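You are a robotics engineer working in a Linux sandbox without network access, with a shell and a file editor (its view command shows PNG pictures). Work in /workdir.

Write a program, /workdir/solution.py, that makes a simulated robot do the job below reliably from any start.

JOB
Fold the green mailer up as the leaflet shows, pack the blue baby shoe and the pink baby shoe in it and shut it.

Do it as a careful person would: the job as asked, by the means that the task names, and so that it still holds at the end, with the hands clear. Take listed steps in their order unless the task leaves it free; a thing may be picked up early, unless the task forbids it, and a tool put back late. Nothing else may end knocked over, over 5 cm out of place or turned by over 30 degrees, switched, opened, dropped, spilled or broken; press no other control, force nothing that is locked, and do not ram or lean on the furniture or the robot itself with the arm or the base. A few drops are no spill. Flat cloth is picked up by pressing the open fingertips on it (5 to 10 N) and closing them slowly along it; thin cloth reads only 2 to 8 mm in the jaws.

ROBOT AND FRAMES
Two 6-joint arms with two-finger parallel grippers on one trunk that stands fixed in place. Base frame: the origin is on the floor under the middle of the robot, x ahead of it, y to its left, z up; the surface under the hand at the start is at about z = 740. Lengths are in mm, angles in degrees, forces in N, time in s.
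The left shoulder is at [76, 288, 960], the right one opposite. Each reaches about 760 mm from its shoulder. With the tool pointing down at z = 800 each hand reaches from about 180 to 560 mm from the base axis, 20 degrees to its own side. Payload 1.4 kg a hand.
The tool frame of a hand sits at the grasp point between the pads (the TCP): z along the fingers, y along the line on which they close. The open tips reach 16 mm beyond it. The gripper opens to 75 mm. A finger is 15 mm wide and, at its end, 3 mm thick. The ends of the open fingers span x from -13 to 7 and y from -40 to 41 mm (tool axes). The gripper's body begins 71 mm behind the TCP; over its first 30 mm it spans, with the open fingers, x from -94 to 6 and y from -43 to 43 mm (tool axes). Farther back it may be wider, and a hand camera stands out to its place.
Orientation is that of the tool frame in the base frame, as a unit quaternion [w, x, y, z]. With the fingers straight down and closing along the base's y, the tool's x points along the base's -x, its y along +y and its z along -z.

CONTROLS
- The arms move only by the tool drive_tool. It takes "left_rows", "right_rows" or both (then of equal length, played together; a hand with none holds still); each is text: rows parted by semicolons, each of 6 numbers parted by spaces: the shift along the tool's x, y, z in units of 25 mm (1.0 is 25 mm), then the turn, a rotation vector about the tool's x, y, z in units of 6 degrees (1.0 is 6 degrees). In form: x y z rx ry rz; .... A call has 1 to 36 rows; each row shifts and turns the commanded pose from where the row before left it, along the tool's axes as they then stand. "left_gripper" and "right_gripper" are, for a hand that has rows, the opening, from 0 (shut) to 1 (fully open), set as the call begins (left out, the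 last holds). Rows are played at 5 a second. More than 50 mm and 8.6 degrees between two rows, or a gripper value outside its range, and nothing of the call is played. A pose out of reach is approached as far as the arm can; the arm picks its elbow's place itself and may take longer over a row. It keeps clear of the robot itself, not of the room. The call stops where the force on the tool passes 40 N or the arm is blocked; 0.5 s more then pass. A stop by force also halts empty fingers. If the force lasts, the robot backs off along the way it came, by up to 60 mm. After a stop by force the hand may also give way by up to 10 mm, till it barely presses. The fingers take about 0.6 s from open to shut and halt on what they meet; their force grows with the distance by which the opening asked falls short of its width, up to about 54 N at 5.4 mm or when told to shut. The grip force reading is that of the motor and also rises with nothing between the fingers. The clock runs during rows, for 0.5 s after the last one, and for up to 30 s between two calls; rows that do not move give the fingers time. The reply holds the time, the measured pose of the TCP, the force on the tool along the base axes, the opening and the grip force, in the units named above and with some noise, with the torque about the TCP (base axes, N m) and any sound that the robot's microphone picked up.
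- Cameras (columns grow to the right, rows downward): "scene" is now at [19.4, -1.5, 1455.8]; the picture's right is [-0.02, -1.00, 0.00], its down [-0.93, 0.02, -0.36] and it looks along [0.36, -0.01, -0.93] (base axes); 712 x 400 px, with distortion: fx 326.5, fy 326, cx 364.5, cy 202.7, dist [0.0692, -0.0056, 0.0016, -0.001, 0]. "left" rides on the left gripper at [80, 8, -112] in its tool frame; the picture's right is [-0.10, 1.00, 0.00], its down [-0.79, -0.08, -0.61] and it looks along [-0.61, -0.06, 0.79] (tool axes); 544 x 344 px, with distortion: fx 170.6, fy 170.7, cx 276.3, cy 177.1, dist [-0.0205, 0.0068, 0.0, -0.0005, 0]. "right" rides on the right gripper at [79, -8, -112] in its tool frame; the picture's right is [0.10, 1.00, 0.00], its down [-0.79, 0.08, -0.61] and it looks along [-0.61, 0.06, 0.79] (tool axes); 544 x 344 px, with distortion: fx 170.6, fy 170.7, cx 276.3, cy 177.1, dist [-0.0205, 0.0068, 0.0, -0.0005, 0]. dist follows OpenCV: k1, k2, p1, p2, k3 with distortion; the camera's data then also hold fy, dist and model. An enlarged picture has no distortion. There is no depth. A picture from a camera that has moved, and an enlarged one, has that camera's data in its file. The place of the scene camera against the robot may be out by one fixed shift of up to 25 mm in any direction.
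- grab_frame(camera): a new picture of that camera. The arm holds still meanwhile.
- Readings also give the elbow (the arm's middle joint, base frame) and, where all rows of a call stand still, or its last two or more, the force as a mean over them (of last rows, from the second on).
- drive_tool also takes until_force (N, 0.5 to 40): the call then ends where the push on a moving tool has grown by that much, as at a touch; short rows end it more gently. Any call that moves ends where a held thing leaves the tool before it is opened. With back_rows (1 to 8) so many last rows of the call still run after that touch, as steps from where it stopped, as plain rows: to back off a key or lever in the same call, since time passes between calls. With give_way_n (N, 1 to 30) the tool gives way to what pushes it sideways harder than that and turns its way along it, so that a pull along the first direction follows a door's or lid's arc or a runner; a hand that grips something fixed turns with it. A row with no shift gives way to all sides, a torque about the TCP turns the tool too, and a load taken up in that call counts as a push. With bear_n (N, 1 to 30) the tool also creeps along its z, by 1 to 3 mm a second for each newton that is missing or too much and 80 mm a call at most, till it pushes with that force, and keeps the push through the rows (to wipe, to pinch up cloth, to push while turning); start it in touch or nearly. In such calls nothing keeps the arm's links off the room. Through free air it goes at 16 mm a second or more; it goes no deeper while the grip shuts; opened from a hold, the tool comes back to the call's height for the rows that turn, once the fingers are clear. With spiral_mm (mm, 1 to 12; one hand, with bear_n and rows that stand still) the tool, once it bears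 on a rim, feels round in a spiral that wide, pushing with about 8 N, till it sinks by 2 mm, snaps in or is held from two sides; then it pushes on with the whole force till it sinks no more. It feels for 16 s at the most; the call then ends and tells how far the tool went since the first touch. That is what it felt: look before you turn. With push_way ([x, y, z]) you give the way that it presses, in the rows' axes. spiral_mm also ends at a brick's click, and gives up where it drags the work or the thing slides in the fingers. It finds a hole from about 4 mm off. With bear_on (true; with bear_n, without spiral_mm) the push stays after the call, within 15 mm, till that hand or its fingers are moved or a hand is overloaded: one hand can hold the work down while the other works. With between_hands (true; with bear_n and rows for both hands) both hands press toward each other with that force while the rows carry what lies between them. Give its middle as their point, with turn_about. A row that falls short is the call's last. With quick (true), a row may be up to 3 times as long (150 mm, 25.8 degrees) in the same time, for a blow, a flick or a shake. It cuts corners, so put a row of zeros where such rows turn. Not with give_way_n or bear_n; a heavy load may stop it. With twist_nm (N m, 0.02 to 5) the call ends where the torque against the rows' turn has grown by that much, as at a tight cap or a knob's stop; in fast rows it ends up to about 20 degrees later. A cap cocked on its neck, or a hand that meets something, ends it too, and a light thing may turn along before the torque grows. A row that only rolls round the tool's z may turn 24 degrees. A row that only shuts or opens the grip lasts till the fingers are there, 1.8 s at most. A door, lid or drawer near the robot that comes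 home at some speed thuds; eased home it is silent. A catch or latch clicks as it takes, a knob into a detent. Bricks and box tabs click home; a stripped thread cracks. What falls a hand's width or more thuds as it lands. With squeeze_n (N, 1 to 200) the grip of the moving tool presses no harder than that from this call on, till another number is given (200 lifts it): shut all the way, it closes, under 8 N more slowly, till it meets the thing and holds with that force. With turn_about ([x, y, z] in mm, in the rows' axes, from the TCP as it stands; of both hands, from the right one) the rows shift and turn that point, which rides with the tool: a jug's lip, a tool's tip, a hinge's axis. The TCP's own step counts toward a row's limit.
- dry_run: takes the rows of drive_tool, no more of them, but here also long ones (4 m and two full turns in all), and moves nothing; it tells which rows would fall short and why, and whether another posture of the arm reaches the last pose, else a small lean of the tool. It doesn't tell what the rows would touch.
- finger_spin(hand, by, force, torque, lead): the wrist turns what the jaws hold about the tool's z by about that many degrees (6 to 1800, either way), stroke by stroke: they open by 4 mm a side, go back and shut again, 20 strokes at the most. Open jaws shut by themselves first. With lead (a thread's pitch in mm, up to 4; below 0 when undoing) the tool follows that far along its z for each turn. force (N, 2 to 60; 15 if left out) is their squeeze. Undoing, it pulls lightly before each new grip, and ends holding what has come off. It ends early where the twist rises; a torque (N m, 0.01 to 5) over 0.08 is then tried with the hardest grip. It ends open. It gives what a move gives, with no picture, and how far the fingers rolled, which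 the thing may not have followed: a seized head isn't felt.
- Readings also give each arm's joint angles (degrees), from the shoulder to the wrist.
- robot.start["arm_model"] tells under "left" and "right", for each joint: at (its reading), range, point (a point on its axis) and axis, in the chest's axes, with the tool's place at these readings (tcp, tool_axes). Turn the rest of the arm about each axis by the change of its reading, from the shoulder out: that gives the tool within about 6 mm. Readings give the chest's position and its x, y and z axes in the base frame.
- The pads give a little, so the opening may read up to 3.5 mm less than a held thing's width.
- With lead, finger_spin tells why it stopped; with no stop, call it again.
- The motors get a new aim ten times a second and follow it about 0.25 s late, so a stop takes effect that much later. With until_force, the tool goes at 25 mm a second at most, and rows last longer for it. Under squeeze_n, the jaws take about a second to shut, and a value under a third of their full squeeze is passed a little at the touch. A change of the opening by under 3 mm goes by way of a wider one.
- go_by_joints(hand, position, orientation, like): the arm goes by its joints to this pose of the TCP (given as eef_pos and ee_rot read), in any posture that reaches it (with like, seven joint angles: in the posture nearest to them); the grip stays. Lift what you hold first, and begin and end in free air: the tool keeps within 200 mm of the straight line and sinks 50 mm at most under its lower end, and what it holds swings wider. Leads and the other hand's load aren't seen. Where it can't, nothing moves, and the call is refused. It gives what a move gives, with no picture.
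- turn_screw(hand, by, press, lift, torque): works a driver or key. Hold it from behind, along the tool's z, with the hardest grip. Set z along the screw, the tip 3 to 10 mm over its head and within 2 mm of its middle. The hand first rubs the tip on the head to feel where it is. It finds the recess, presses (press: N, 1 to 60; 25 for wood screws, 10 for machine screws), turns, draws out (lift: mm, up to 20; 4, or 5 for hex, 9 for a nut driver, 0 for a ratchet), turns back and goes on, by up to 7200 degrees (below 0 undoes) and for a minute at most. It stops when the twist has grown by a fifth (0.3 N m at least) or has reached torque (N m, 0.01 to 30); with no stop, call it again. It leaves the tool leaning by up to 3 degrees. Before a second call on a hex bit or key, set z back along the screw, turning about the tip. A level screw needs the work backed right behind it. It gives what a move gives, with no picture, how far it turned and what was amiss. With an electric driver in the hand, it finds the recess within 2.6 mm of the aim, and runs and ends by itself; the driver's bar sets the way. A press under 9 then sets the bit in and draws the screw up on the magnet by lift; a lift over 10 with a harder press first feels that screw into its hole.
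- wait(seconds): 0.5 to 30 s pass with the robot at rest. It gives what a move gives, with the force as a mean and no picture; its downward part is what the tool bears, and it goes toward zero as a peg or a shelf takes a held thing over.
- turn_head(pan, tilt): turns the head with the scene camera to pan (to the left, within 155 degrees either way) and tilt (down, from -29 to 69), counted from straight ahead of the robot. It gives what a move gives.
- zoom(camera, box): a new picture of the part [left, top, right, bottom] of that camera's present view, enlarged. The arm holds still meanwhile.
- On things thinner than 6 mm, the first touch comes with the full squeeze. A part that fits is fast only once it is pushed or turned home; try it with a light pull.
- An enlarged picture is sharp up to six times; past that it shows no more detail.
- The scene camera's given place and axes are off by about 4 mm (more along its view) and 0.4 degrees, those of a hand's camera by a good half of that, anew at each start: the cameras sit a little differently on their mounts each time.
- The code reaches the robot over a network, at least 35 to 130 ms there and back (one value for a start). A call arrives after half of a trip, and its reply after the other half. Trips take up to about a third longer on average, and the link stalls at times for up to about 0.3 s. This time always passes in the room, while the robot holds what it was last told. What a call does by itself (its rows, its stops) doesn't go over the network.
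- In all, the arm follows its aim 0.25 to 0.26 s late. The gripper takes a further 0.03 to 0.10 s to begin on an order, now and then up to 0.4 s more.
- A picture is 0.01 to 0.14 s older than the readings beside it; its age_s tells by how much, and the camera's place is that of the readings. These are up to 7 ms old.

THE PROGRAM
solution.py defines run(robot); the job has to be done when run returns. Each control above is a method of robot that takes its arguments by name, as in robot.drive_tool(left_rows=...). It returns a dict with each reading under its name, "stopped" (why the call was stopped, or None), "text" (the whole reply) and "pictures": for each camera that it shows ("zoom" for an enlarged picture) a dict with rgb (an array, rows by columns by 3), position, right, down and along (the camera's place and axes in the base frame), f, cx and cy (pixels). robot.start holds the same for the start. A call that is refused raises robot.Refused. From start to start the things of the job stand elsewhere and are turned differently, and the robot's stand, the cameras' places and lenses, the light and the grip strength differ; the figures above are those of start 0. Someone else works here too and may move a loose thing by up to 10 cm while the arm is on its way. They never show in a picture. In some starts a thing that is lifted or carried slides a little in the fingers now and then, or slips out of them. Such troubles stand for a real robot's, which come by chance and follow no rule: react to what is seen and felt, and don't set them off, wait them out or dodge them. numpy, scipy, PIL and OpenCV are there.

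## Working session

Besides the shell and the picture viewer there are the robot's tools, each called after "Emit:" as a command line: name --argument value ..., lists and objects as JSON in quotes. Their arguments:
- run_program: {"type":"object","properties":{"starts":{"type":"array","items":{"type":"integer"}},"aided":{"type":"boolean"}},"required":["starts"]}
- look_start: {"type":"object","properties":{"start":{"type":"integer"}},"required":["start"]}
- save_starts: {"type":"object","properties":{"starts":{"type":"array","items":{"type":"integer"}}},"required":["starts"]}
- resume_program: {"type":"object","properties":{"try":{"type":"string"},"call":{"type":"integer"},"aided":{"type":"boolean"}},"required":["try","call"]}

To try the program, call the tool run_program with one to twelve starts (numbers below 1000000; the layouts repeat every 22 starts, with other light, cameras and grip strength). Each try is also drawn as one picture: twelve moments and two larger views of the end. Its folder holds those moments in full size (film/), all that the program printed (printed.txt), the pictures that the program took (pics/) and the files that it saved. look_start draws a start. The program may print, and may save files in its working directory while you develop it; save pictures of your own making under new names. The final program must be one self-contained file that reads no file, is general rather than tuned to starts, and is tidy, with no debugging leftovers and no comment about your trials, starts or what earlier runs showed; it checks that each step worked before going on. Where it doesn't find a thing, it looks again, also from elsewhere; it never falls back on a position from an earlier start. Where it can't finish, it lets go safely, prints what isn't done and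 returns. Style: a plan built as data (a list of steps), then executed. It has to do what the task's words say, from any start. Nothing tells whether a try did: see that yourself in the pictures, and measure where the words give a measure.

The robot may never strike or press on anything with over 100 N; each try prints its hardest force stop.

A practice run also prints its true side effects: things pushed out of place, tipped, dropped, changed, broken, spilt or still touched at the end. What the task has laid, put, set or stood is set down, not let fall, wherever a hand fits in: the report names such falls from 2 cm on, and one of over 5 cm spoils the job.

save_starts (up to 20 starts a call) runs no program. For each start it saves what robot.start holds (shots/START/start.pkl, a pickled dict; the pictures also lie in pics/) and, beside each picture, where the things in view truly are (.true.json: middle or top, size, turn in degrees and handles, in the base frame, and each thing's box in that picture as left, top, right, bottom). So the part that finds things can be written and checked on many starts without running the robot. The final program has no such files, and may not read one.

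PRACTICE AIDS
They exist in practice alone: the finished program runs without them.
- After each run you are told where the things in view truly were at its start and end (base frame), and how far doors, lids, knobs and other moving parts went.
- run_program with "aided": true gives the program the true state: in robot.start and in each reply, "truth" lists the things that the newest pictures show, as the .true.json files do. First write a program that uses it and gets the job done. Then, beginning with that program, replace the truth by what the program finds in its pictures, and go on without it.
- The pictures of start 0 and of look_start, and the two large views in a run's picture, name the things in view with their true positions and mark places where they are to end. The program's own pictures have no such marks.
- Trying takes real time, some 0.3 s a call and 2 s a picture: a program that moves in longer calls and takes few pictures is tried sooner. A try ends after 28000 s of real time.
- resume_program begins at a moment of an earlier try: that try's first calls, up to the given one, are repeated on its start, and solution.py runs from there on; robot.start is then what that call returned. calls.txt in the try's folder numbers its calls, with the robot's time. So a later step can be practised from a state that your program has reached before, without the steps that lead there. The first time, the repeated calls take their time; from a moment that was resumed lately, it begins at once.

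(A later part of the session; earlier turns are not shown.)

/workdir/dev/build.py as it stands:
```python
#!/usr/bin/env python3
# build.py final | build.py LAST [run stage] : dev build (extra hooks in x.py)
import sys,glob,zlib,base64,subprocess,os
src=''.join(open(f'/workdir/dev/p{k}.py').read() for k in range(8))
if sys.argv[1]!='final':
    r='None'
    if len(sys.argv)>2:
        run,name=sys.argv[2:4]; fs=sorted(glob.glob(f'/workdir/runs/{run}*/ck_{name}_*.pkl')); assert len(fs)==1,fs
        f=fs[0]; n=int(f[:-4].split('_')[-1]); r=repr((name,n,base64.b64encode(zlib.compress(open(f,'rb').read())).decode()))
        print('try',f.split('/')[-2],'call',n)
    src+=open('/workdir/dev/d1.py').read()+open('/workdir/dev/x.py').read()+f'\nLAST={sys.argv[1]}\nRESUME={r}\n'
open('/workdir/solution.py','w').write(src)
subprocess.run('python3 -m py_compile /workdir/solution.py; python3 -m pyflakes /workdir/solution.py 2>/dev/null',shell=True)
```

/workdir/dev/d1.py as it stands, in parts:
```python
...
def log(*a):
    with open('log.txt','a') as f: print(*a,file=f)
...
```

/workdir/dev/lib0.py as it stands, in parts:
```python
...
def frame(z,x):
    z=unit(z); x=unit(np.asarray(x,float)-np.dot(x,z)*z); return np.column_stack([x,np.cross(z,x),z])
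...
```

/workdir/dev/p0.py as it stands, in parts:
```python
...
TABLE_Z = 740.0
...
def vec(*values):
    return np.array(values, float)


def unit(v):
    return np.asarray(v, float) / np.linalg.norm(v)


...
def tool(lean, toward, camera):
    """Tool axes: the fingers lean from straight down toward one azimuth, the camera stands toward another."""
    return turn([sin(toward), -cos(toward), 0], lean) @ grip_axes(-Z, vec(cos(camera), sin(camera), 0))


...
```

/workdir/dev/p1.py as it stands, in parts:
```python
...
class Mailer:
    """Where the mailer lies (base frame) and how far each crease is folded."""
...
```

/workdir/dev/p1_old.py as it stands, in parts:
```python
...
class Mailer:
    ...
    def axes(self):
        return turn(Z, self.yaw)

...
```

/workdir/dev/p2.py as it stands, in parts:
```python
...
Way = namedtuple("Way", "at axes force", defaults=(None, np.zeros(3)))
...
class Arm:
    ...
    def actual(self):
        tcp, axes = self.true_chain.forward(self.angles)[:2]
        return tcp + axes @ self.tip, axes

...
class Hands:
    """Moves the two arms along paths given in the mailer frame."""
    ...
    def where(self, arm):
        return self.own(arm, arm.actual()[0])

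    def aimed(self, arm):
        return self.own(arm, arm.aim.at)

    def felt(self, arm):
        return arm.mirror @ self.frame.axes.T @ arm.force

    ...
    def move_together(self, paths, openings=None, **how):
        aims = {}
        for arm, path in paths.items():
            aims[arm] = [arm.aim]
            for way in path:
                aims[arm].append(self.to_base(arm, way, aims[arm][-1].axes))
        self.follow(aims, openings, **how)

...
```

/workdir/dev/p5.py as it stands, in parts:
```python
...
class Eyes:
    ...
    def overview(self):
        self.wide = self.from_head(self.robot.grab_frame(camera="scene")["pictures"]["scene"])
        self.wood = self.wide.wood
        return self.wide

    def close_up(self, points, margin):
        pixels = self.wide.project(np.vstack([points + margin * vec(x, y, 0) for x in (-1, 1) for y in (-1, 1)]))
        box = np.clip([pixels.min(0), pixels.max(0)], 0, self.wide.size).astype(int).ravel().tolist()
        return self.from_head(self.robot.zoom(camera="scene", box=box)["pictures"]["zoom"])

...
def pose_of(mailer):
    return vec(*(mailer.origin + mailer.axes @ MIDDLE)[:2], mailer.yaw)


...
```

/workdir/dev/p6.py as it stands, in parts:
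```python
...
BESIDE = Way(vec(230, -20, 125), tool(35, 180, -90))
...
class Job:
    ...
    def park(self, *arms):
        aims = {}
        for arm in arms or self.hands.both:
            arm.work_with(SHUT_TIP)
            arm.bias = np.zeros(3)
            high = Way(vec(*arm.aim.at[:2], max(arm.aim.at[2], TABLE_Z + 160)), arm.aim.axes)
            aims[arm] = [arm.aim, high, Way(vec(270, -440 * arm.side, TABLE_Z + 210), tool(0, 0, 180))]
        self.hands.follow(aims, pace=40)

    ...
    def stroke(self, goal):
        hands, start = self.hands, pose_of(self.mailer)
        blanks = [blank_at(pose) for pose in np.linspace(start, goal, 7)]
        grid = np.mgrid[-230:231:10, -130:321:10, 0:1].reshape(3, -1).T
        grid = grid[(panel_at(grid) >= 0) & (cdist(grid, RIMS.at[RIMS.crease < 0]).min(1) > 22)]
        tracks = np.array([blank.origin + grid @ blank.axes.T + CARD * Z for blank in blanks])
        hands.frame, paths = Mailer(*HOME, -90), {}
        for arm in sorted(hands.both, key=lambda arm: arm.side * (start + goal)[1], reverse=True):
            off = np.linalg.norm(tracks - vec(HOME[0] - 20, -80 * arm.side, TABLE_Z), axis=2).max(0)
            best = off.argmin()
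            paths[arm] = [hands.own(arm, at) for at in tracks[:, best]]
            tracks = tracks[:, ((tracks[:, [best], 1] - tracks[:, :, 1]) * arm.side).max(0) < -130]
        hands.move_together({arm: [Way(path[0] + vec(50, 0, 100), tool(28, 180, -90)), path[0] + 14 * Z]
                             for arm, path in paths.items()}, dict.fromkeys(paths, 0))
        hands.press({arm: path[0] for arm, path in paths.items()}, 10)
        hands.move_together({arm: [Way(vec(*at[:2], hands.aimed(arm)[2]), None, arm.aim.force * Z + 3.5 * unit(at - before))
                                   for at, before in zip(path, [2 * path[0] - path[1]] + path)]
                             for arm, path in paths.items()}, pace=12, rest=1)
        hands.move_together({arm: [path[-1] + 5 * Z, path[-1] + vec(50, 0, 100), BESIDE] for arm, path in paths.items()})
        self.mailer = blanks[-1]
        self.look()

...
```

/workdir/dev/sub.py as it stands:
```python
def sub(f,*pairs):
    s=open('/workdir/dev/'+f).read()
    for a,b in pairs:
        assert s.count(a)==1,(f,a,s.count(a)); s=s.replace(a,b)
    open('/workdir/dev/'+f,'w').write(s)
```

```bash
cd /workdir/runs; for s in 3 9 14 17; do echo == $s; cut -c1-260 062_start$s/log.txt | head -50; done; ls 062_start17; cd ../dev; python3 fake.py
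```

```text
== 3
find the mailer [4 4s] 487,-68,53 d(-1,3,-0)
  errors [-0.6  0.5  1.2 -0.8 -0.2 -0.2  8.9 13.1 -1.3 -0.4 -0.7 -3.8 -5.7 -0.5  1.5 -7.1  0.  -0.4 -0. ] misfit [0.6 0.6 0.7 0.6 0.8 0.7 1.3 1.  0.7]
learn the right arm's errors [25 42s] 487,-68,53 d(-1,3,-0)
  errors [ 0.5 -0.7  0.9 -1.8  1.7  0.1  2.  -1.  -2.2  0.2  0.1 -2.5 -3.7  2.1  0.4 -8.7 -0.1 -0.1 -0. ] misfit [1.  0.8 0.8 1.  0.6 0.6 0.8 0.7]
learn the left arm's errors [46 78s] 487,-68,53 d(-1,3,-0)
  front 242.0 left 420.0 route [[436.0, -28.0, 53.0], [436.0, -28.0, 53.0], [436.0, -28.0, -90.0], [460.0, 16.0, -90.0]] gap 96 [('pink', [343.0, -345.0], 199), ('blue', [443.0, 264.0], 251)]
find the shoes and a place to work [49 78s] 487,-68,53 d(-1,3,-0)
  FAILED set aside the shoes that are in the way :: the fingers shut beside the pink shoe ['clear_way:1131', 'g:1653'] [57 96s] 487,-68,53 d(-1,3,-0)
    [57]  l aim [ 431.7 -119.2  204.7] err [0.8 2.5 0.7] F [-0.3 -0.6  0.1] w75
    [57]  r aim [354.3 -48.7  18. ] err [-0.7  2.4 -1.3] F [-0.7 -2.1 -0.4] w0
    peek  [58 96s] 487,-68,53 d(-1,3,-0)
  front 242.0 left 420.0 route [[436.0, -28.0, 53.0], [436.0, -28.0, 53.0], [436.0, -28.0, -90.0], [460.0, 16.0, -90.0]] gap 96 [('pink', [294.0, -376.0], 216), ('blue', [443.0, 264.0], 251)]
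find the shoes and a place to work [68 103s] 487,-68,53 d(-1,3,-0)
  picked [441.2 259.4 740. ] 249 [442.0, 264.0, 768.0]
    [76]  l aim [249.4  51.2  33. ] err [-0.5  1.5 -4.8] F [ 0.3  0.6 -2.3] w36
  set down [464. 368. 848.]
set aside the shoes that are in th [84 136s] 487,-68,53 d(-1,3,-0)
  stroke [435.6 -28.4   5.3] [439.3 -14.6  22.1]
  stroke [438.1 -19.2 -15.2] [442.  -11.1  -1.1]
  stroke [438.8 -19.8 -45.5] [447.   -1.9 -28.6]
  stroke [441.3 -15.2 -59.3] [445.2  -0.1 -45.4]
  stroke [435.6 -28.4 -90. ] [439.9  -1.7 -67.2]
  stroke [435.6 -28.4 -90. ] [435.   -6.1 -74.6]
  stroke [435.6 -28.4 -90. ] [432.7  -8.7 -76.5]
  stroke [435.6 -28.4 -90. ] [431.3 -10.2 -77.5]
  FAILED slide the mailer to that place :: the blank does not follow the fingers [] [141 240s] 368,-24,-77 d(1,4,-0)
    [141]  l aim [257.6  59.4 125. ] err [-0.1  3.8  0.6] F [ 0.2 -2.5  0.1] w0
    [141]  r aim [191.5 -40.3 125. ] err [ 1.1  1.3 -2.8] F [-1.4 -2.3  0.1] w0
    peek  [142 240s] 368,-24,-77 d(1,4,-0)
  front 242.0 left 420.0 route [[431.0, -10.0, -77.0], [431.0, -10.0, -77.0], [431.0, -10.0, -90.0], [460.0, 16.0, -90.0]] gap 164 [('pink', [293.0, -376.0], 216), ('blue', [471.0, 364.0], 183)]
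find the shoes and a place to work [150 246s] 368,-24,-77 d(1,4,-0)
set aside the shoes that are in th [150 246s] 368,-24,-77 d(1,4,-0)
  stroke [431.4 -10.2 -90. ] [432.2  -3.2 -83.5]
  stroke [431.4 -10.2 -90. ] [431.   -3.1 -84. ]
  stroke [460.5  16.1 -90. ] [439.6  19.  -81.9]
  stroke [460.5  16.1 -90. ] [453.9  20.4 -85.5]
  stroke [460.5  16.1 -90. ] [455.9  20.7 -87. ]
  stroke [460.5  16.1 -90. ] [456.2  20.6 -87.1]
  stroke [460.5  16.1 -90. ] [456.2  20.6 -87.1]
  stroke [460.5  16.1 -90. ] [456.3  20.6 -87.2]
  stroke [460.5  16.1 -90. ] [456.7  20.2 -87.3]
  stroke [460.5  16.1 -90. ] [456.7  20.2 -87.3]
  FAILED slide the mailer to that place :: the blank does not follow the fingers [] [223 376s] 392,17,-87 d(2,3,-0)
    [223]  l aim [223.6 -11.4 125. ] err [ 3.9  4.9 -0.3] F [-0.4 -1.7  0.5] w0
    [223]  r aim [235.9 -32.8 125. ] err [ 1.5  2.2 -2.2] F [-0.8 -3.1 -0.1] w0
    peek  [224 376s] 392,17,-87 d(2,3,-0)
  front 242.0 left 420.0 route [[457.0, 20.0, -87.0], [457.0, 20.0, -87.0], [457.0, 20.0, -90.0], [460.0, 16.0, -90.0]] gap 175 [('pink', [294.0, -376.0], 216), ('blue', [471.0, 363.0], 183)]
find the shoes and a place to work [232 383s] 392,17,-87 d(2,3,-0)
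set aside the shoes that are in th [232 383s] 392,17,-87 d(2,3,-0)
  stroke [460.5  16.1 -90. ] [456.7  20.2 -87.3]
== 9
find the mailer [4 3s] 417,126,-121 d(-19,-10,1)
  errors [-0.  -1.   1.9  3.1 -0.4 -1.5  9.  -3.5 -1.8 -0.5  0.5 -4.6 -3.8 -1.8  0.4 -3.6 -0.2 -0.  -0. ] misfit [1.1 1.1 1.  1.  1.  0.7 1.  0.7]
learn the right arm's errors [25 41s] 417,126,-121 d(-19,-10,1)
  errors [ -0.2  -0.4   1.5   2.2   1.   -2.6   2.5 -21.9  -4.9   0.4  -0.2  -2.4  -6.7   3.2   2.1  -7.9  -0.2  -0.4  -0. ] misfit [0.8 0.8 1.  1.  1.  0.8 1.1 1.1 0.8]
learn the left arm's errors [46 78s] 417,126,-121 d(-19,-10,1)
  front 166.0 left 504.0 route [[472.0, 93.0, -121.0], [472.0, 93.0, -121.0], [472.0, 93.0, -90.0], [441.0, 67.0, -90.0]] gap 16 [('pink', [354.0, -294.0], 423), ('blue', [278.0, 451.0], 40)]
find the shoes and a place to work [49 78s] 417,126,-121 d(-19,-10,1)
  picked [ 354.7 -298.3  740. ] 65 [372.0, -291.0, 768.0]
    [57]  r aim [308.3 -35.3  33. ] err [-0.4  2.4 -4.5] F [ 0.1  0.8 -2.4] w34
  set down [ 352. -312.  848.]
set aside the shoes that are in th [65 108s] 417,126,-121 d(-19,-10,1)
  stroke [472.5  92.6 -90. ] [ 482.9   74.6 -104. ]
  stroke [472.5  92.6 -90. ] [ 481.4   74.9 -100.9]
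  stroke [472.5  92.6 -90. ] [480.1  75.2 -99.7]
  stroke [472.5  92.6 -90. ] [480.1  75.5 -99.4]
  stroke [472.5  92.6 -90. ] [479.2  76.1 -99.1]
  stroke [472.5  92.6 -90. ] [479.2  76.4 -98.8]
  stroke [472.5  92.6 -90. ] [479.   76.7 -98.5]
  stroke [472.5  92.6 -90. ] [478.6  77.1 -98.3]
  FAILED slide the mailer to that place :: the blank does not follow the fingers [] [128 217s] 414,87,-98 d(-20,-9,1)
    [128]  l aim [145.5 -66.  125. ] err [ 2.1  1.7 -0. ] F [-2.1 -2.6 -0.3] w0
    [128]  r aim [309.7   0.4 125. ] err [ 0.5  4.2 -5.7] F [-0.5 -0.9 -1.2] w0
    peek  [129 217s] 414,87,-98 d(-20,-9,1)
  front 166.0 left 504.0 route [[478.0, 77.0, -98.0], [441.0, 67.0, -98.0], [441.0, 67.0, -90.0], [441.0, 67.0, -90.0]] gap 30 [('pink', [355.0, -311.0], 0), ('blue', [277.0, 449.0], 39)]
find the shoes and a place to work [137 223s] 414,87,-98 d(-20,-9,1)
set aside the shoes that are in th [137 223s] 414,87,-98 d(-20,-9,1)
  stroke [440.8  67.3 -98.3] [453.   67.1 -99.9]
  stroke [440.8  67.3 -90. ] [449.1  61.1 -96.1]
  stroke [440.8  67.3 -90. ] [448.3  61.  -95.5]
  stroke [440.8  67.3 -90. ] [447.4  61.  -95.2]
  stroke [440.8  67.3 -90. ] [447.1  61.  -95. ]
  stroke [440.8  67.3 -90. ] [447.1  61.2 -94.9]
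  stroke [440.8  67.3 -90. ] [447.1  61.2 -94.9]
  stroke [440.8  67.3 -90. ] [447.4  61.3 -94.7]
  stroke [440.8  67.3 -90. ] [447.6  61.4 -94.5]
  stroke [440.8  67.3 -90. ] [447.7  61.4 -94.5]
  stroke [440.8  67.3 -90. ] [448.   61.7 -94.4]
  FAILED slide the mailer to that place :: the blank does not follow the fingers [] [225 372s] 383,67,-94 d(-19,-10,1)
    [225]  l aim [171.8 -26.5 125. ] err [-0.5  1.   1.2] F [-1.1 -0.3  0.9] w0
    [225]  r aim [286.8   8.9 125. ] err [ 2.   6.2 -4.1] F [-1.2 -2.5 -0.2] w0
    peek  [226 372s] 383,67,-94 d(-19,-10,1)
  front 166.0 left 504.0 route [[448.0, 62.0, -94.0], [448.0, 62.0, -94.0], [448.0, 62.0, -90.0], [441.0, 67.0, -90.0]] gap 33 [('pink', [356.0, -311.0], 0), ('blue', [278.0, 449.0], 39)]
find the shoes and a place to work [234 379s] 383,67,-94 d(-19,-10,1)
set aside the shoes that are in th [234 379s] 383,67,-94 d(-19,-10,1)
  stroke [440.8  67.3 -90. ] [447.1  61.5 -94.2]
  stroke [440.8  67.3 -90. ] [447.2  61.6 -94.1]
  stroke [440.8  67.3 -90. ] [447.4  61.9 -93.9]
  stroke [440.8  67.3 -90. ] [447.5  62.1 -93.8]
  stroke [440.8  67.3 -90. ] [447.5  62.2 -93.8]
  stroke [440.8  67.3 -90. ] [447.3  62.3 -93.7]
== 14
find the mailer [4 4s] 495,-153,19 d(-7,7,0)
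  errors [ 0.4  0.2  1.4  1.9  1.4  0.3 15.5 14.  -2.9 -0.2 -0.5 -3.6 -5.4  0.1  0.6 -6.8 -0.1 -0.1 -0. ] misfit [0.9 0.8 0.9 0.8 0.8 0.6 1.1 1.1 0.7]
learn the right arm's errors [25 44s] 495,-153,19 d(-7,7,0)
  errors [  0.2  -0.5   1.6  -6.    0.8   2.9 -14.5  -0.8   1.9   0.5  -0.   -5.3  -6.2  -2.    0.2  -4.9  -0.    0.1  -0. ] misfit [1.  0.8 0.7 0.8 0.9 0.7 1.4 0.9 0.7]
learn the left arm's errors [46 83s] 495,-153,19 d(-7,7,0)
  front 190.0 left 368.0 route [[474.0, -92.0, 19.0], [474.0, -92.0, 19.0], [474.0, -92.0, -90.0], [456.0, 17.0, -90.0]] gap 27 [('blue', [337.0, 277.0], 317), ('pink', [300.0, -523.0], 339)]
find the shoes and a place to work [49 83s] 495,-153,19 d(-7,7,0)
  picked [337.8 280.8 740. ] 316 [343.0, 278.0, 768.0]
    [57]  l aim [270.8 -52.2  33. ] err [-0.3  1.1 -3.8] F [-0.2 -0.6 -2.5] w34
  set down [488. 336. 848.]
  FAILED set aside the shoes that are in the way :: the left hand cannot reach [488. 336. 874.] ['clear_way:1134', 'set_aside:1398', 'park:1014', 'follow:403'] [64 110s] 495,-153,19 d(-7,7,0)
    [64]  l aim [326.  98. 108.] err [ 1.8  2.6 -5.7] F [-1.2  1.  -0.4] w43
    [64]  r aim [ 428.2 -123.9  202.7] err [ 0.6  0.9 -0.1] F [-0.1  0.2  0.2] w75
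    peek  [65 110s] 495,-153,19 d(-7,7,0)
  front 190.0 left 368.0 route [[474.0, -92.0, 19.0], [474.0, -92.0, 19.0], [474.0, -92.0, -90.0], [456.0, 17.0, -90.0]] gap 25 [('pink', [300.0, -523.0], 338), ('blue', [484.0, 334.0], 1)]
find the shoes and a place to work [73 113s] 495,-153,19 d(-7,7,0)
  FAILED set aside the shoes that are in the way :: the left hand cannot reach [488. 336. 878.] ['clear_way:1131', 'g:1653', 'pick_up:1354', 'park:1014', 'follow:403'] [73 113s] 495,-153,19 d(-7,7,0)
    [73]  l aim [326.  98. 115.] err [ 1.4  0.1 -3.6] F [ 0.1  0.9 -1.7] w43
    [73]  r aim [ 450. -120.  210.] err [ 0.5 -2.   0.8] F [-1.1 -1.1 -1.2] w75
    peek  [74 113s] 495,-153,19 d(-7,7,0)
  front 190.0 left 368.0 route [[474.0, -92.0, 19.0], [474.0, -92.0, 19.0], [474.0, -92.0, -90.0], [456.0, 17.0, -90.0]] gap 27 [('pink', [300.0, -523.0], 338), ('blue', [484.0, 334.0], 1)]
find the shoes and a place to work [82 119s] 495,-153,19 d(-7,7,0)
  FAILED set aside the shoes that are in the way :: the left hand cannot reach [488. 336. 878.] ['clear_way:1131', 'g:1653', 'pick_up:1354', 'park:1014', 'follow:403'] [82 119s] 495,-153,19 d(-7,7,0)
    [82]  l aim [326.  98. 115.] err [ 1.3  0.3 -3. ] F [-0.6  0.4 -1. ] w43
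    [82]  r aim [ 450. -120.  210.] err [ 0.6 -1.6  1. ] F [-0.9  0.1  0.3] w75
    peek  [83 119s] 495,-153,19 d(-7,7,0)
  front 190.0 left 368.0 route [[474.0, -92.0, 19.0], [474.0, -92.0, 19.0], [474.0, -92.0, -90.0], [456.0, 17.0, -90.0]] gap 27 [('pink', [300.0, -523.0], 338), ('blue', [485.0, 334.0], 1)]
find the shoes and a place to work [91 124s] 495,-153,19 d(-7,7,0)
  FAILED set aside the shoes that are in the way :: the left hand cannot reach [488. 336. 878.] ['clear_way:1131', 'g:1653', 'pick_up:1354', 'park:1014', 'follow:403'] [91 124s] 495,-153,19 d(-7,7,0)
    [91]  l aim [326.  98. 115.] err [ 1.3  0.4 -2.6] F [0.7 0.5 0.6] w43
    [91]  r aim [ 450. -120.  210.] err [ 0.7 -1.4  1.1] F [-1.5 -0.9 -0.2] w75
    peek  [92 124s] 495,-153,19 d(-7,7,0)
== 17
find the mailer [4 2s] 490,53,129 d(4,9,-0)
  errors [-0.5 -0.8  2.  -1.5 -0.6 -0.1 12.3 16.9 -1.5 -0.4 -0.2 -5.4 -5.1  1.  -0.  -2.5 -0.1 -0.1 -0. ] misfit [0.8 1.  1.  0.7 0.7 0.8 1.3 1.  0.7]
learn the right arm's errors [25 43s] 490,53,129 d(4,9,-0)
  errors [-0.1 -0.2  1.4  0.6 -1.3 -1.4 21.2  4.2 -2.2  0.3 -0.4 -5.5 -6.  -2.7  1.8 -6.3 -0.1 -0.2 -0. ] misfit [0.7 0.7 0.7 0.9 0.8 0.7 1.5 1.2 1. ]
learn the left arm's errors [46 81s] 490,53,129 d(4,9,-0)
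  front 294.0 left 572.0 route [[439.0, 12.0, -231.0], [440.0, 40.0, -231.0], [440.0, 40.0, -90.0], [472.0, 21.0, -90.0]] gap 88 [('pink', [589.0, -225.0], 30), ('blue', [533.0, 391.0], 33)]
find the shoes and a place to work [49 81s] 490,53,129 d(4,9,-0)
  picked [ 592.6 -227.8  740. ] 33 [592.0, -239.0, 768.0]
    [57]  r aim [237.8 202.6  33. ] err [-0.3  1.8 -6.9] F [-0.4  1.4 -1.8] w35
  set down [ 469.7 -314.9  843.4]
  picked [532.  384.8 740. ] 214 [528.0, 386.0, 768.0]
    [73]  l aim [374.8 142.   33. ] err [ 1.1  2.3 -6. ] F [ 0.1  0.5 -1.7] w35
  set down [488.8 374.4 846.6]
set aside the shoes that are in th [81 144s] 490,53,129 d(4,9,-0)
  stroke [440.   40.  128.8] [439.2  35.  127.9]
  stroke [439.5  36.6 175.3] [444.8  23.2 161.5]
  stroke [443.2  28.8 197.6] [447.5  17.9 187.3]
  stroke [443.8  29.  228.6] [450.4  13.1 214.5]
  stroke [445.2  26.5 242.2] [449.4  11.  228.9]
  stroke [440.  40. 270.] [445.3  16.4 250.4]
  stroke [440.  40. 270.] [443.1  20.9 257.4]
  stroke [440.  40. 270.] [441.3  22.7 258.7]
  stroke [440.  40. 270.] [440.2  25.4 260.3]
  FAILED slide the mailer to that place :: the blank does not follow the fingers [] [149 268s] 376,36,260 d(4,9,-1)
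    [149]  l aim [199.7 -40.4 125. ] err [ 3.2  0.2 -1.4] F [-1.4 -2.8 -0.7] w0
    [149]  r aim [253.7  37.2 125. ] err [ 1.7  1.8 -1.3] F [-0.1 -1.5  0.2] w0
    peek  [150 268s] 376,36,260 d(4,9,-1)
  front 294.0 left 572.0 route [[440.0, 25.0, -100.0], [440.0, 25.0, -100.0], [440.0, 25.0, -90.0], [472.0, 21.0, -90.0]] gap 102 [('blue', [503.0, 374.0], 180), ('pink', [499.0, -325.0], 3)]
find the shoes and a place to work [158 275s] 376,36,260 d(4,9,-1)
set aside the shoes that are in th [158 275s] 376,36,260 d(4,9,-1)
  stroke [440.3  25.4 270. ] [441.3  19.3 265.2]
  stroke [471.7  20.6 270. ] [465.7  17.9 268.3]
  stroke [471.7  20.6 270. ] [468.3  18.2 268.6]
slide the mailer to that place [179 316s] 403,20,269 d(4,10,-0)
lift the edge of the right inner f [198 348s] 403,20,269 d(4,10,-0) Rinn=15/15
lift the edge of the left inner fl [216 384s] 404,20,269 d(4,10,-0) Linn=13/13
lift the edge of the left wing fla [235 421s] 405,20,269 d(4,9,-0) Lwin=15/15
lift the edge of the front flap [254 460s] 405,21,268 d(4,9,0) fro=29/28
calls.txt
ck_1_4.pkl
ck_2_25.pkl
ck_3_46.pkl
ck_4_179.pkl
ck_5_198.pkl
ck_6_216.pkl
ck_7_235.pkl
ck_8_254.pkl
film
film.png
log.txt
pics
printed.txt
solution.py
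2260 5.905872344970703
park                                                    6 l 4 [ 312.5  119.3 1001.6]
lift the edge of the right inner flap                   16 l 4 [269. 440. 966.]
lift the edge of the left inner flap                    29 l 4 [394.  184.  887.3]
lift the edge of the left wing flap                     12 l 3 [594.1 103.8 869.5]
lift the edge of the front flap                         32 l 4 [326.8  61.  893.9]
lift the back wall                                      29 l 5 [575.1 158.4 854. ]
fold the back wall up                                   20 l 5 [487.9 167.9 888.6]
fold the front wall up                                  31 l 4 [384.2 185.3 910.8]
turn the left front ear inward                          28 l 4 [351.3 262.3 864.2]
turn the left back ear inward                           33 l 5 [431.1 189.6 812.4]
stand the back wall upright                             21 l 5 [406.1 209.9 894.8]
stand the front wall upright                            30 l 4 [368.8 177.7 908.1]
fold the left ears in                                   33 l 4 [374.  239.2 878.1]
turn the right front ear inward                         28 r 4 [ 351.3 -262.3  864.2]
turn the right back ear inward                          33 r 5 [ 431.1 -189.6  812.4]
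fold the right ears in                                  33 r 4 [ 374.  -239.2  878.1]
fold the right wall over the ears until it clicks       29 r 3 [ 406.4 -237.1  755.9]
fold the left wall over the ears until it clicks        29 l 3 [406.4 237.1 755.9]
fold the left wing                                      24 l 5 [391.1 204.4 875.9]
fold the right wing                                     24 r 5 [ 391.1 -204.4  875.9]
fold the tuck                                           12 r 4 [439.  -21.7 937.7]
shut the lid                                            22 l 4 [395.  204.1 877.5]
```

```bash
cd /workdir/runs/062_start17; sed -n 88,104p calls.txt | cut -c1-330
```

```text
88 158.6 s drive_tool
89 158.7 s zoom
90 161.7 s drive_tool
91 163.5 s drive_tool
92 164.7 s drive_tool
93 165.9 s drive_tool
94 169.6 s drive_tool
95 173.0 s drive_tool
96 173.1 s zoom
97 176.1 s drive_tool
98 177.9 s drive_tool
99 179.1 s drive_tool
100 180.3 s drive_tool
101 181.3 s drive_tool
102 184.9 s drive_tool
103 188.3 s drive_tool
104 188.3 s zoom
```

```bash
cd /workdir/dev; cat sub.py; python3 - <<'E'
from sub import sub
sub('p6.py',('''        hands.move_together({arm: [Way(vec(*at[:2], hands.aimed(arm)[2]), None, arm.aim.force * Z + 3.5 * unit(at - before))
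                                   for at, before in zip(path, [2 * path[0] - path[1]] + path)]
                             for arm, path in paths.items()}, pace=12, rest=1)
        hands.move_together({arm: [path[-1] + 5 * Z, path[-1] + vec(50, 0, 100), BESIDE] for arm, path in paths.items()})
''','''        hands.drag(paths)
        hands.move_together({arm: [path[-1] + 5 * Z, path[-1] + vec(50, 0, 100), BESIDE] for arm, path in paths.items()})
'''),('''            high = Way(vec(*arm.aim.at[:2], max(arm.aim.at[2], TABLE_Z + 160)), arm.aim.axes)
            aims[arm] = [arm.aim, high, Way(vec(270, -440 * arm.side, TABLE_Z + 210), tool(0, 0, 180))]
''','''            rest = Way(vec(270, -440 * arm.side, TABLE_Z + 210), tool(0, 0, 180))
            rise = max(TABLE_Z + 160 - arm.aim.at[2], 0) * (Z + 0.5 * (rest.at - arm.aim.at) * [1, 1, 0] / 250)
            aims[arm] = [arm.aim, Way(arm.aim.at + rise, arm.aim.axes), rest]
'''))
open('p2.py','a').write('''
    def drag(self, paths):
        """Draws the fingertips, which bear on the card, along level paths, pulling the harder the more they trail."""
        pulls = {arm: 4 * unit(path[1] - path[0]) for arm, path in paths.items()}
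        for k in (1, 2, 3, 4, 5, 6, 6, 6, 6):
            self.move_together({arm: [Way(vec(*path[k][:2], self.aimed(arm)[2]), None, arm.aim.force * Z + pulls[arm])]
                                for arm, path in paths.items()}, pace=12)
            lags = {arm: (self.aimed(arm) - self.where(arm)) * [1, 1, 0] for arm in paths}
            if k == 6 and np.abs(list(lags.values())).max() < 2:
                break
            pulls = {arm: np.clip(pulls[arm] + 0.3 * lags[arm], -14, 14) for arm in paths}
''')
E
cat > x.py <<'E'
_mt=Hands.move_together
def mt(s,paths,*a,**k):
    _mt(s,paths,*a,**k)
    if k.get('pace')==12 and len(paths)==2:
        log('     ',*[f'{arm.name[0]} aim {s.aimed(arm)} lag {s.aimed(arm)-s.where(arm)} ff {arm.mirror@s.frame.axes.T@arm.aim.force} F {s.felt(arm)} |' for arm in paths])
Hands.move_together=mt
E
./build.py 4 062_start3 3
```

```text
def sub(f,*pairs):
    s=open('/workdir/dev/'+f).read()
    for a,b in pairs:
        assert s.count(a)==1,(f,a,s.count(a)); s=s.replace(a,b)
    open('/workdir/dev/'+f,'w').write(s)
try 062_start3 call 46
```

Emit:
resume_program --try "062_start3" --call 46 --aided true

```text
start 3: the program ran to its end; ended at 501 s after 343 calls; force stops 0; side effects: none; picture: runs/063_start3/film.png
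truly, at the start (base frame, mm): green mailer middle [488.0, -71.0, 741.0], turned 53.0 degrees; blue baby shoe middle [442.0, 264.0, 768.0], turned -112.0 degrees; green mailer inside top [484.0, -68.0, 743.0], turned 53.0 degrees; pink baby shoe middle [348.0, -352.0, 768.0], turned -164.0 degrees; green mailer lid middle [328.0, 49.0, 741.0], turned to -0.0 degrees (shut 90.0, open 0.0); green mailer tuck flap middle [252.0, 106.0, 741.0], turned to -0.0 degrees (shut 90.0, open 0.0); green mailer right lid wing middle [390.0, 133.0, 741.0], turned to 0.0 degrees (shut 90.0, open 0.0); green mailer back wall middle [407.0, -10.0, 741.0], turned to -0.0 degrees (shut 90.0, open 0.0); green mailer left lid wing middle [265.0, -35.0, 741.0], turned to 0.0 degrees (shut 90.0, open 0.0); green mailer right back ear middle [476.0, 80.0, 741.0], turned to 0.0 degrees (shut 90.0, open 0.0); green mailer left back ear middle [340.0, -102.0, 741.0], turned to 0.0 degrees (shut 90.0, open 0.0); green mailer left wall top middle [389.0, -203.0, 741.0], turned to 0.0 degrees (shut 90.0, open 0.0); green mailer left inner wall middle [365.0, -234.0, 741.0], turned to 0.0 degrees (shut 90.0, open 0.0); green mailer left outer wall middle [413.0, -171.0, 741.0], turned to 0.0 degrees (shut 90.0, open 0.0); green mailer right outer wall middle [562.0, 30.0, 741.0], turned to 0.0 degrees (shut 90.0, open 0.0); green mailer left front ear middle [499.0, -221.0, 741.0], turned to -0.0 degrees (shut 90.0, open 0.0)
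truly, at the end (base frame, mm): green mailer middle [392.0, 10.0, 741.0], turned -88.0 degrees; blue baby shoe middle [468.0, 365.0, 768.0], turned -180.0 degrees; green mailer inside top [396.0, 10.0, 743.0], turned -88.0 degrees; pink baby shoe middle [293.0, -384.0, 768.0], turned -144.0 degrees; green mailer left inner wall middle [386.0, 214.0, 742.0], turned to -0.0 degrees (shut 90.0, open 0.0); green mailer right inner wall middle [398.0, -194.0, 742.0], turned to 0.0 degrees (shut 90.0, open 0.0); green mailer left wall top middle [387.0, 175.0, 742.0], turned to 0.1 degrees (shut 90.0, open 0.0); green mailer right wall top middle [396.0, -155.0, 742.0], turned to 0.1 degrees (shut 90.0, open 0.0); green mailer left outer wall middle [388.0, 135.0, 742.0], turned to 0.0 degrees (shut 90.0, open 0.0); green mailer right outer wall middle [395.0, -115.0, 742.0], turned to 0.0 degrees (shut 90.0, open 0.0); green mailer right front ear middle [296.0, -107.0, 742.0], turned to 0.2 degrees (shut 90.0, open 0.0); green mailer left front ear middle [289.0, 121.0, 742.0], turned to 0.2 degrees (shut 90.0, open 0.0); green mailer left back ear middle [488.0, 127.0, 742.0], turned to 0.2 degrees (shut 90.0, open 0.0); green mailer right back ear middle [494.0, -101.0, 742.0], turned to 0.1 degrees (shut 90.0, open 0.0); green mailer left lid wing middle [588.0, 120.0, 742.0], turned to 0.2 degrees (shut 90.0, open 0.0); green mailer front wall middle [292.0, 7.0, 742.0], turned to 0.2 degrees (shut 90.0, open 0.0)
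truly, parts that move: green mailer lid turns from 90 (shut) to 0 (open) degrees: -0 at the start, -0 to -0 on the way, -0 at the end; green mailer tuck flap turns from 90 (shut) to 0 (open) degrees: -0 at the start, -0 to 0.3 on the way, 0.3 at the end; green mailer right lid wing turns from 90 (shut) to 0 (open) degrees: 0 at the start, 0 to 0.4 on the way, 0.4 at the end; green mailer back wall turns from 90 (shut) to 0 (open) degrees: -0 at the start, -0 to -0 on the way, -0 at the end; green mailer left lid wing turns from 90 (shut) to 0 (open) degrees: 0 at the start, 0 to 0.3 on the way, 0.2 at the end; green mailer right back ear turns from 90 (shut) to 0 (open) degrees: 0 at the start, 0 to 0.1 on the way, 0.1 at the end; green mailer left back ear turns from 90 (shut) to 0 (open) degrees: 0 at the start, -0.1 to 0.2 on the way, 0.2 at the end; green mailer left wall top turns from 90 (shut) to 0 (open) degrees: 0 at the start, 0 to 0.2 on the way, 0.1 at the end
Trouble in the step 'set aside the shoes that are in the way': the fingers shut beside the pink shoe.
Trouble in the step 'slide the mailer to that place': the blank does not follow the fingers.
Trouble in the step 'slide the mailer to that place': the blank does not follow the fingers.
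```

```bash
cd /workdir/runs/063_start3; grep -v '^      ' log.txt | cut -c1-150 | head -40; grep -A32 'set aside the shoes that are in th \[' log.txt | head -34 | tr -s ' ' | cut -c1-230
```

```text
  front 242.0 left 420.0 route [[436.0, -28.0, 53.0], [436.0, -28.0, 53.0], [436.0, -28.0, -90.0], [460.0, 16.0, -90.0]] gap 96 [('pink', [344.0, -345
find the shoes and a place to work [49 0s] 487,-68,53 d(-1,3,-0)
  FAILED set aside the shoes that are in the way :: the fingers shut beside the pink shoe ['clear_way:1143', 'g:1663'] [57 97s] 487,-68,53 d(-1,3,-0)
    [57]  l aim [ 431.7 -119.2  204.7] err [0.7 2.3 0.5] F [-0.8 -0.3  0.1] w75
    [57]  r aim [354.7 -48.5  18. ] err [-0.6  1.7 -1. ] F [-0.6 -1.8  0.7] w1
    peek  [58 97s] 487,-68,53 d(-1,3,-0)
  front 242.0 left 420.0 route [[436.0, -28.0, 53.0], [436.0, -28.0, 53.0], [436.0, -28.0, -90.0], [460.0, 16.0, -90.0]] gap 96 [('pink', [290.0, -377
find the shoes and a place to work [68 103s] 487,-68,53 d(-1,3,-0)
  picked [441.3 259.7 740. ] 249 [442.0, 264.0, 768.0]
    [76]  l aim [249.7  51.3  33. ] err [-0.8  0.6 -4.6] F [-0.2  3.3 -1.9] w35
  set down [464. 368. 848.]
set aside the shoes that are in th [84 137s] 487,-68,53 d(-1,3,-0)
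  stroke [435.6 -28.4   5.3] [439.9 -22.   18.9]
  stroke [438.5 -24.2 -17.4] [440.9 -17.9  -6.8]
  stroke [438.3 -23.2 -48.4] [439.2  -7.9 -28.9]
  stroke [437.4 -18.1 -59.5] [433.2   0.2 -43.5]
  stroke [435.6 -28.4 -90. ] [429.8   0.5 -65.5]
  stroke [435.6 -28.4 -90. ] [420.3  -3.1 -70.1]
  stroke [435.6 -28.4 -90. ] [420.2  -5.1 -71.6]
  stroke [435.6 -28.4 -90. ] [421.2  -7.4 -72.6]
  FAILED slide the mailer to that place :: the blank does not follow the fingers [] [202 281s] 359,-27,-73 d(1,3,-1)
    [202]  l aim [251.4  90.  125. ] err [ 0.5  4.8 -1.4] F [-0.3 -2.8 -0.2] w0
    [202]  r aim [187.6 -47.4 125. ] err [ 1.3  1.2 -3.6] F [-1.5 -2.4 -0.3] w0
    peek  [203 281s] 359,-27,-73 d(1,3,-1)
  front 242.0 left 420.0 route [[421.0, -7.0, -73.0], [421.0, -7.0, -73.0], [421.0, -7.0, -90.0], [460.0, 16.0, -90.0]] gap 172 [('pink', [291.0, -377
find the shoes and a place to work [211 287s] 359,-27,-73 d(1,3,-1)
set aside the shoes that are in th [211 287s] 359,-27,-73 d(1,3,-1)
  stroke [421.3  -7.3 -90. ] [416.5   0.1 -81.1]
  stroke [421.3  -7.3 -90. ] [416.2   0.5 -81.5]
  stroke [421.3  -7.3 -90. ] [415.7   0.6 -81.8]
  stroke [421.3  -7.3 -90. ] [415.4   0.9 -82.2]
  stroke [421.3  -7.3 -90. ] [415.4   0.9 -82.2]
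  stroke [421.3  -7.3 -90. ] [415.4   0.9 -82.3]
  stroke [421.3  -7.3 -90. ] [415.7   0.8 -82.5]
  stroke [421.3  -7.3 -90. ] [415.8   0.6 -82.6]
  FAILED slide the mailer to that place :: the blank does not follow the fingers [] [322 424s] 351,-8,-83 d(1,3,-1)
    [322]  l aim [243.3  50.3 125. ] err [ 2.5  5.8 -1.5] F [-0.  -3.8 -0.7] w0
    [322]  r aim [212.9  -8.7 125. ] err [ 2.   0.8 -2.4] F [-0.3 -2.8  0.1] w0
    peek  [323 424s] 351,-8,-83 d(1,3,-1)
  front 242.0 left 420.0 route [[416.0, 1.0, -83.0], [416.0, 1.0, -83.0], [416.0, 1.0, -90.0], [460.0, 16.0, -90.0]] gap 174 [('pink', [290.0, -377.0]
set aside the shoes that are in th [84 137s] 487,-68,53 d(-1,3,-0)
 l aim [ 43. -35.6 3. ] lag [-2.8 3.3 3.2] ff [ 3. 2.6 -7.9] F [-2.1 -4.2 7.7] | r aim [112.6 6.7 3. ] lag [-3.4 -0.9 4.1] ff [-1.6 -3.7 -8.6] F [ 4. 5.4 12.5] |
 l aim [ 53.4 -23.6 3. ] lag [-4. 4.3 3.3] ff [ 2.2 3.6 -7.9] F [-0.7 -5.5 9.5] | r aim [106.5 -3.2 3. ] lag [-1.4 -3.3 3.8] ff [-2.6 -3.9 -8.6] F [ 6.1 6.1 13.2] |
 l aim [ 62.1 -10.3 3. ] lag [-5.7 3.7 3. ] ff [ 0.9 4.9 -7.9] F [ 0.6 -5.6 7.8] | r aim [ 99.1 -12.1 3. ] lag [ 0.8 -1.2 3.7] ff [-3.1 -4.9 -8.6] F [ 5.1 7.4 11.8] |
 l aim [68.8 4.1 3. ] lag [-4.5 -1.8 3.2] ff [-0.8 6. -7.9] F [-1. -5.7 6. ] | r aim [ 90.6 -20. 3. ] lag [1.2 2.9 3.5] ff [-2.8 -5.3 -8.6] F [ 3.7 6.3 11.5] |
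 l aim [73.6 19.3 3. ] lag [-2.9 -2.5 3. ] ff [-2.1 5.5 -7.9] F [ 1.3 -5.5 7.4] | r aim [ 81. -26.6 3. ] lag [-0.2 2.8 3.6] ff [-2.5 -4.4 -8.6] F [ 5. 5.4 12.7] |
 l aim [76.1 35.1 3. ] lag [-0.8 -2.8 2.5] ff [-3. 4.8 -7.9] F [ 1.5 -5.7 4.7] | r aim [ 70.6 -31.8 3. ] lag [-1.9 3.4 3.5] ff [-2.6 -3.6 -8.6] F [ 4.6 4.6 10.6] |
 l aim [76.1 35.1 3. ] lag [-0.4 -2.8 2.5] ff [-3.2 3.9 -7.9] F [ 1. -4.7 4.7] | r aim [ 70.6 -31.8 3. ] lag [-1.5 3.3 3.7] ff [-3.1 -2.5 -8.6] F [ 4.2 3.1 13. ] |
 l aim [76.1 35.1 3. ] lag [ 0.2 -2.2 2.7] ff [-3.4 3.1 -7.9] F [0.3 0.6 5.5] | r aim [ 70.6 -31.8 3. ] lag [-1.5 2.7 3.3] ff [-3.6 -1.5 -8.6] F [ 5.1 3.5 11.6] |
 l aim [76.1 35.1 3. ] lag [ 0.9 -1.9 2.6] ff [-3.3 2.4 -7.9] F [ 0.9 -2.6 6.9] | r aim [ 70.6 -31.8 3. ] lag [-1.5 2.4 3.2] ff [-4. -0.7 -8.6] F [ 5.6 -1.1 8.3] |
 stroke [435.6 -28.4 5.3] [439.9 -22. 18.9]
 l aim [ 54.4 -42. 3. ] lag [-3.9 2.1 3. ] ff [ 3. 2.6 -6.9] F [-3. -5. 6.3] | r aim [101.6 -6.3 3. ] lag [-1.8 1. 3.9] ff [-2.2 -3.3 -8. ] F [ 4.2 6.1 11.2] |
 l aim [ 63.2 -32.6 3. ] lag [-4.9 1.7 3. ] ff [ 1.9 3.2 -6.9] F [ 0.1 -4.9 7.3] | r aim [ 95.7 -13.5 3. ] lag [-0.5 -0.7 3.5] ff [-2.7 -3. -8. ] F [ 4.6 5.5 11.3] |
 l aim [ 70.9 -22.3 3. ] lag [-4.3 1.3 3. ] ff [ 0.4 3.8 -6.9] F [ 0. -5. 7.2] | r aim [ 89. -20. 3.] lag [-1. -1.1 3.4] ff [-2.9 -3.3 -8. ] F [ 5.4 5.7 11.6] |
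 l aim [ 77.5 -11.1 3. ] lag [-2.8 -3.7 2.9] ff [-0.9 4.1 -6.9] F [ 0.6 -4.8 5.5] | r aim [ 81.8 -25.8 3. ] lag [1.6 3.1 3. ] ff [-3.2 -3.6 -8. ] F [4.2 4.5 9.8] |
 l aim [82.9 0.7 3. ] lag [-0.7 -0. 2.8] ff [-1.7 3. -6.9] F [-0.2 -4.4 5.3] | r aim [ 74. -30.7 3. ] lag [-0.8 2.9 3.2] ff [-2.7 -2.7 -8. ] F [ 5.4 4. 10.6] |
 l aim [87. 13. 3.] lag [-1.6 -2.1 2.4] ff [-1.9 3. -6.9] F [-0.4 -4.9 3.6] | r aim [ 65.7 -34.8 3. ] lag [-1.2 3. 3.2] ff [-2.9 -1.8 -8. ] F [3.3 1.9 9.1] |
 l aim [87. 13. 3.] lag [-1.4 -1.7 2.5] ff [-2.4 2.4 -6.9] F [ 0.6 -3.5 4.8] | r aim [ 65.7 -34.8 3. ] lag [-1. 2.8 3.2] ff [-3.3 -0.9 -8. ] F [ 4.3 -0.6 8.8] |
 l aim [87. 13. 3.] lag [-0.3 -1.5 2.2] ff [-2.9 1.9 -6.9] F [ 1. -1.2 3.3] | r aim [ 65.7 -34.8 3. ] lag [-1.1 2.5 3.2] ff [-3.6 -0. -8. ] F [ 5.5 -0.9 9.1] |
 l aim [87. 13. 3.] lag [-0.8 -1.6 2.2] ff [-2.9 1.4 -6.9] F [ 0.9 -2.3 5.2] | r aim [ 65.7 -34.8 3. ] lag [-1.1 2. 3.1] ff [-3.9 0.8 -8. ] F [ 3.8 -2. 7.3] |
 stroke [438.5 -24.2 -17.4] [440.9 -17.9 -6.8]
 l aim [ 36.3 -26.3 3. ] lag [-3.4 2.8 3.2] ff [ 3.2 2.4 -7.6] F [-1.9 -5.3 9.6] | r aim [104.3 1.2 3. ] lag [-1.2 -0.7 4.1] ff [-1.7 -3.6 -7.2] F [ 5.8 6.1 11.9] |
 l aim [ 44.2 -18.3 3. ] lag [-4.6 4.8 2.9] ff [ 2.1 3.3 -7.6] F [-0.9 -6.8 9.5] | r aim [98.6 -8. 3. ] lag [-0.1 -2.5 3.9] ff [-2. -3.8 -7.2] F [ 5.7 5.4 13.2] |
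 l aim [51. -9.3 3. ] lag [-4.8 2.1 2.7] ff [ 0.8 4.7 -7.6] F [-0.3 -6. 8.7] | r aim [ 92. -16.4 3. ] lag [ 0.4 -0.7 3.6] ff [-2.1 -4.6 -7.2] F [ 6.3 3.6 12.6] |
 l aim [56.7 0.5 3. ] lag [-4.7 -0.1 2.7] ff [-0.7 5.3 -7.6] F [ 0.8 -4.8 7.4] | r aim [ 84.5 -23.7 3. ] lag [0.4 0.9 3.4] ff [-1.9 -4.8 -7.2] F [ 7. 7. 14.8] |
 l aim [61. 11.1 3. ] lag [-3.4 -2.3 2.5] ff [-2.1 5.3 -7.6] F [ 0.9 -6.1 6. ] | r aim [ 76.1 -30. 3. ] lag [-0.3 2.1 3.4] ff [-1.8 -4.5 -7.2] F [3.6 5.7 8.3] |
 l aim [64. 22.2 3. ] lag [-1.1 -2.6 2.3] ff [-3.1 4.6 -7.6] F [ 1.4 -4.9 5.2] | r aim [ 67.2 -35.2 3. ] lag [-1.7 3.8 3.3] ff [-1.9 -3.9 -7.2] F [ 5.9 5.1 12.2] |
 l aim [64. 22.2 3. ] lag [-0.8 -2.2 2.4] ff [-3.4 3.8 -7.6] F [ 0.2 -0.9 4.6] | r aim [ 67.2 -35.2 3. ] lag [-1. 3.4 3.3] ff [-2.4 -2.7 -7.2] F [ 5.4 2.4 10.1] |
 l aim [64. 22.2 3. ] lag [-0.7 -1.9 2.4] ff [-3.7 3.2 -7.6] F [ 2.2 -3.3 5.7] | r aim [ 67.2 -35.2 3. ] lag [-1.1 3. 3.4] ff [-2.7 -1.7 -7.2] F [5. 0.6 8.8] |
 l aim [64. 22.2 3. ] lag [ 0.9 -0.9 2.6] ff [-3.9 2.6 -7.6] F [1.4 1.3 7.4] | r aim [ 67.2 -35.2 3. ] lag [-1.1 2.9 3.4] ff [-3. -0.8 -7.2] F [ 5.5 4.4 12. ] |
 stroke [438.3 -23.2 -48.4] [439.2 -7.9 -28.9]
 l aim [ 68.3 -36.6 3. ] lag [-4.3 1.9 3.3] ff [ 2.6 3. -8.4] F [-1.2 -5.1 6.8] | r aim [98.3 -4.3 3. ] lag [-3. -0.8 4.4] ff [-1.4 -3.8 -9.4] F [ 5.1 5.6 15.2] |
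 l aim [ 73.8 -28.8 3. ] lag [-5.8 2.3 3.1] ff [ 1.3 3.6 -8.4] F [-0.7 -5.2 7.7] | r aim [ 95. -11.3 3. ] lag [-1.2 -2. 3.9] ff [-2.2 -4. -9.4] F [ 3.6 6.2 13.1] |
--
```

```bash
cd /workdir/dev; cat > x.py <<'E'
_mt=Hands.move_together
JOB=[None]
def mt(s,paths,*a,**k):
    _mt(s,paths,*a,**k)
    if len(paths)==2:
        job=JOB[0]; job.eyes.close_up(np.array([a.aim.at for a in paths]),90); t=job.robot.truth['green mailer']
        m=Mailer(t['centre'][0]-1,t['centre'][1]+3,t['yaw'])
        log('  ',job.robot.n,t['centre'][:2],t['yaw'],*[f'{arm.name[0]} on blank {m.axes.T@(arm.actual()[0]-m.origin)} F {m.axes.T@arm.force} |' for arm in paths])
Hands.move_together=mt
def prepare(job):
    JOB[0]=job; job.eyes.overview()
    job.stroke(pose_of(job.mailer)+(0,0,-40))
    job.stroke(pose_of(job.mailer)+(0,0,-15))
E
./build.py 3 062_start3 3
```

```text
try 062_start3 call 46
```

Emit:
resume_program --try "062_start3" --call 46 --aided true

```text
start 3: the program ran to its end; ended at 117 s after 57 calls; force stops 0; side effects: none; picture: runs/064_start3/film.png
truly, at the start (base frame, mm): green mailer middle [488.0, -71.0, 741.0], turned 53.0 degrees; blue baby shoe middle [442.0, 264.0, 768.0], turned -112.0 degrees; green mailer inside top [484.0, -68.0, 743.0], turned 53.0 degrees; pink baby shoe middle [348.0, -352.0, 768.0], turned -164.0 degrees; green mailer lid middle [328.0, 49.0, 741.0], turned to -0.0 degrees (shut 90.0, open 0.0); green mailer tuck flap middle [252.0, 106.0, 741.0], turned to -0.0 degrees (shut 90.0, open 0.0); green mailer right lid wing middle [390.0, 133.0, 741.0], turned to 0.0 degrees (shut 90.0, open 0.0); green mailer back wall middle [407.0, -10.0, 741.0], turned to -0.0 degrees (shut 90.0, open 0.0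); green mailer left lid wing middle [265.0, -35.0, 741.0], turned to 0.0 degrees (shut 90.0, open 0.0); green mailer right back ear middle [476.0, 80.0, 741.0], turned to 0.0 degrees (shut 90.0, open 0.0); green mailer left back ear middle [340.0, -102.0, 741.0], turned to 0.0 degrees (shut 90.0, open 0.0); green mailer left wall top middle [389.0, -203.0, 741.0], turned to 0.0 degrees (shut 90.0, open 0.0); green mailer left inner wall middle [365.0, -234.0, 741.0], turned to 0.0 degrees (shut 90.0, open 0.0); green mailer left outer wall middle [413.0, -171.0, 741.0], turned to 0.0 degrees (shut 90.0, open 0.0); green mailer right outer wall middle [562.0, 30.0, 741.0], turned to 0.0 degrees (shut 90.0, open 0.0); green mailer left front ear middle [499.0, -221.0, 741.0], turned to -0.0 degrees (shut 90.0, open 0.0)
truly, at the end (base frame, mm): green mailer middle [462.0, -80.0, 742.0], turned 19.0 degrees; blue baby shoe middle [454.0, 269.0, 768.0], turned -101.0 degrees; green mailer inside top [461.0, -76.0, 743.0], turned 19.0 degrees; pink baby shoe middle [348.0, -352.0, 768.0], turned -164.0 degrees; green mailer left front ear middle [387.0, -211.0, 742.0], turned to 0.1 degrees (shut 90.0, open 0.0); green mailer tuck flap middle [366.0, 199.0, 742.0], turned to 0.0 degrees (shut 90.0, open 0.0); green mailer left outer wall middle [344.0, -121.0, 742.0], turned to -0.0 degrees (shut 90.0, open 0.0); green mailer left wall top middle [307.0, -134.0, 742.0], turned to 0.0 degrees (shut 90.0, open 0.0); green mailer left inner wall middle [269.0, -147.0, 742.0], turned to 0.0 degrees (shut 90.0, open 0.0); green mailer front wall middle [495.0, -175.0, 742.0], turned to 0.1 degrees (shut 90.0, open 0.0); green mailer lid middle [397.0, 109.0, 741.0], turned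 to 0.0 degrees (shut 90.0, open 0.0); green mailer right lid wing middle [496.0, 143.0, 742.0], turned to 0.1 degrees (shut 90.0, open 0.0); green mailer left lid wing middle [298.0, 75.0, 742.0], turned to 0.2 degrees (shut 90.0, open 0.0); green mailer left back ear middle [322.0, -23.0, 742.0], turned to 0.1 degrees (shut 90.0, open 0.0); green mailer back wall middle [429.0, 15.0, 742.0], turned to -0.0 degrees (shut 90.0, open 0.0); green mailer right front ear middle [602.0, -136.0, 742.0], turned to 0.0 degrees (shut 90.0, open 0.0)
truly, parts that move: green mailer lid turns from 90 (shut) to 0 (open) degrees: -0 at the start, -0 to -0 on the way, 0 at the end; green mailer tuck flap turns from 90 (shut) to 0 (open) degrees: -0 at the start, -0 to -0 on the way, 0 at the end; green mailer right lid wing turns from 90 (shut) to 0 (open) degrees: 0 at the start, 0 to 0.1 on the way, 0.1 at the end; green mailer back wall turns from 90 (shut) to 0 (open) degrees: -0 at the start, -0 to -0 on the way, -0 at the end; green mailer left lid wing turns from 90 (shut) to 0 (open) degrees: 0 at the start, 0 to 0.2 on the way, 0.2 at the end; green mailer right back ear turns from 90 (shut) to 0 (open) degrees: 0 at the start, 0 to 0.1 on the way, 0.1 at the end; green mailer left back ear turns from 90 (shut) to 0 (open) degrees: 0 at the start, 0 to 0.1 on the way, 0.1 at the end; green mailer left wall top turns from 90 (shut) to 0 (open) degrees: 0 at the start, 0 to 0 on the way, 0 at the end
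```

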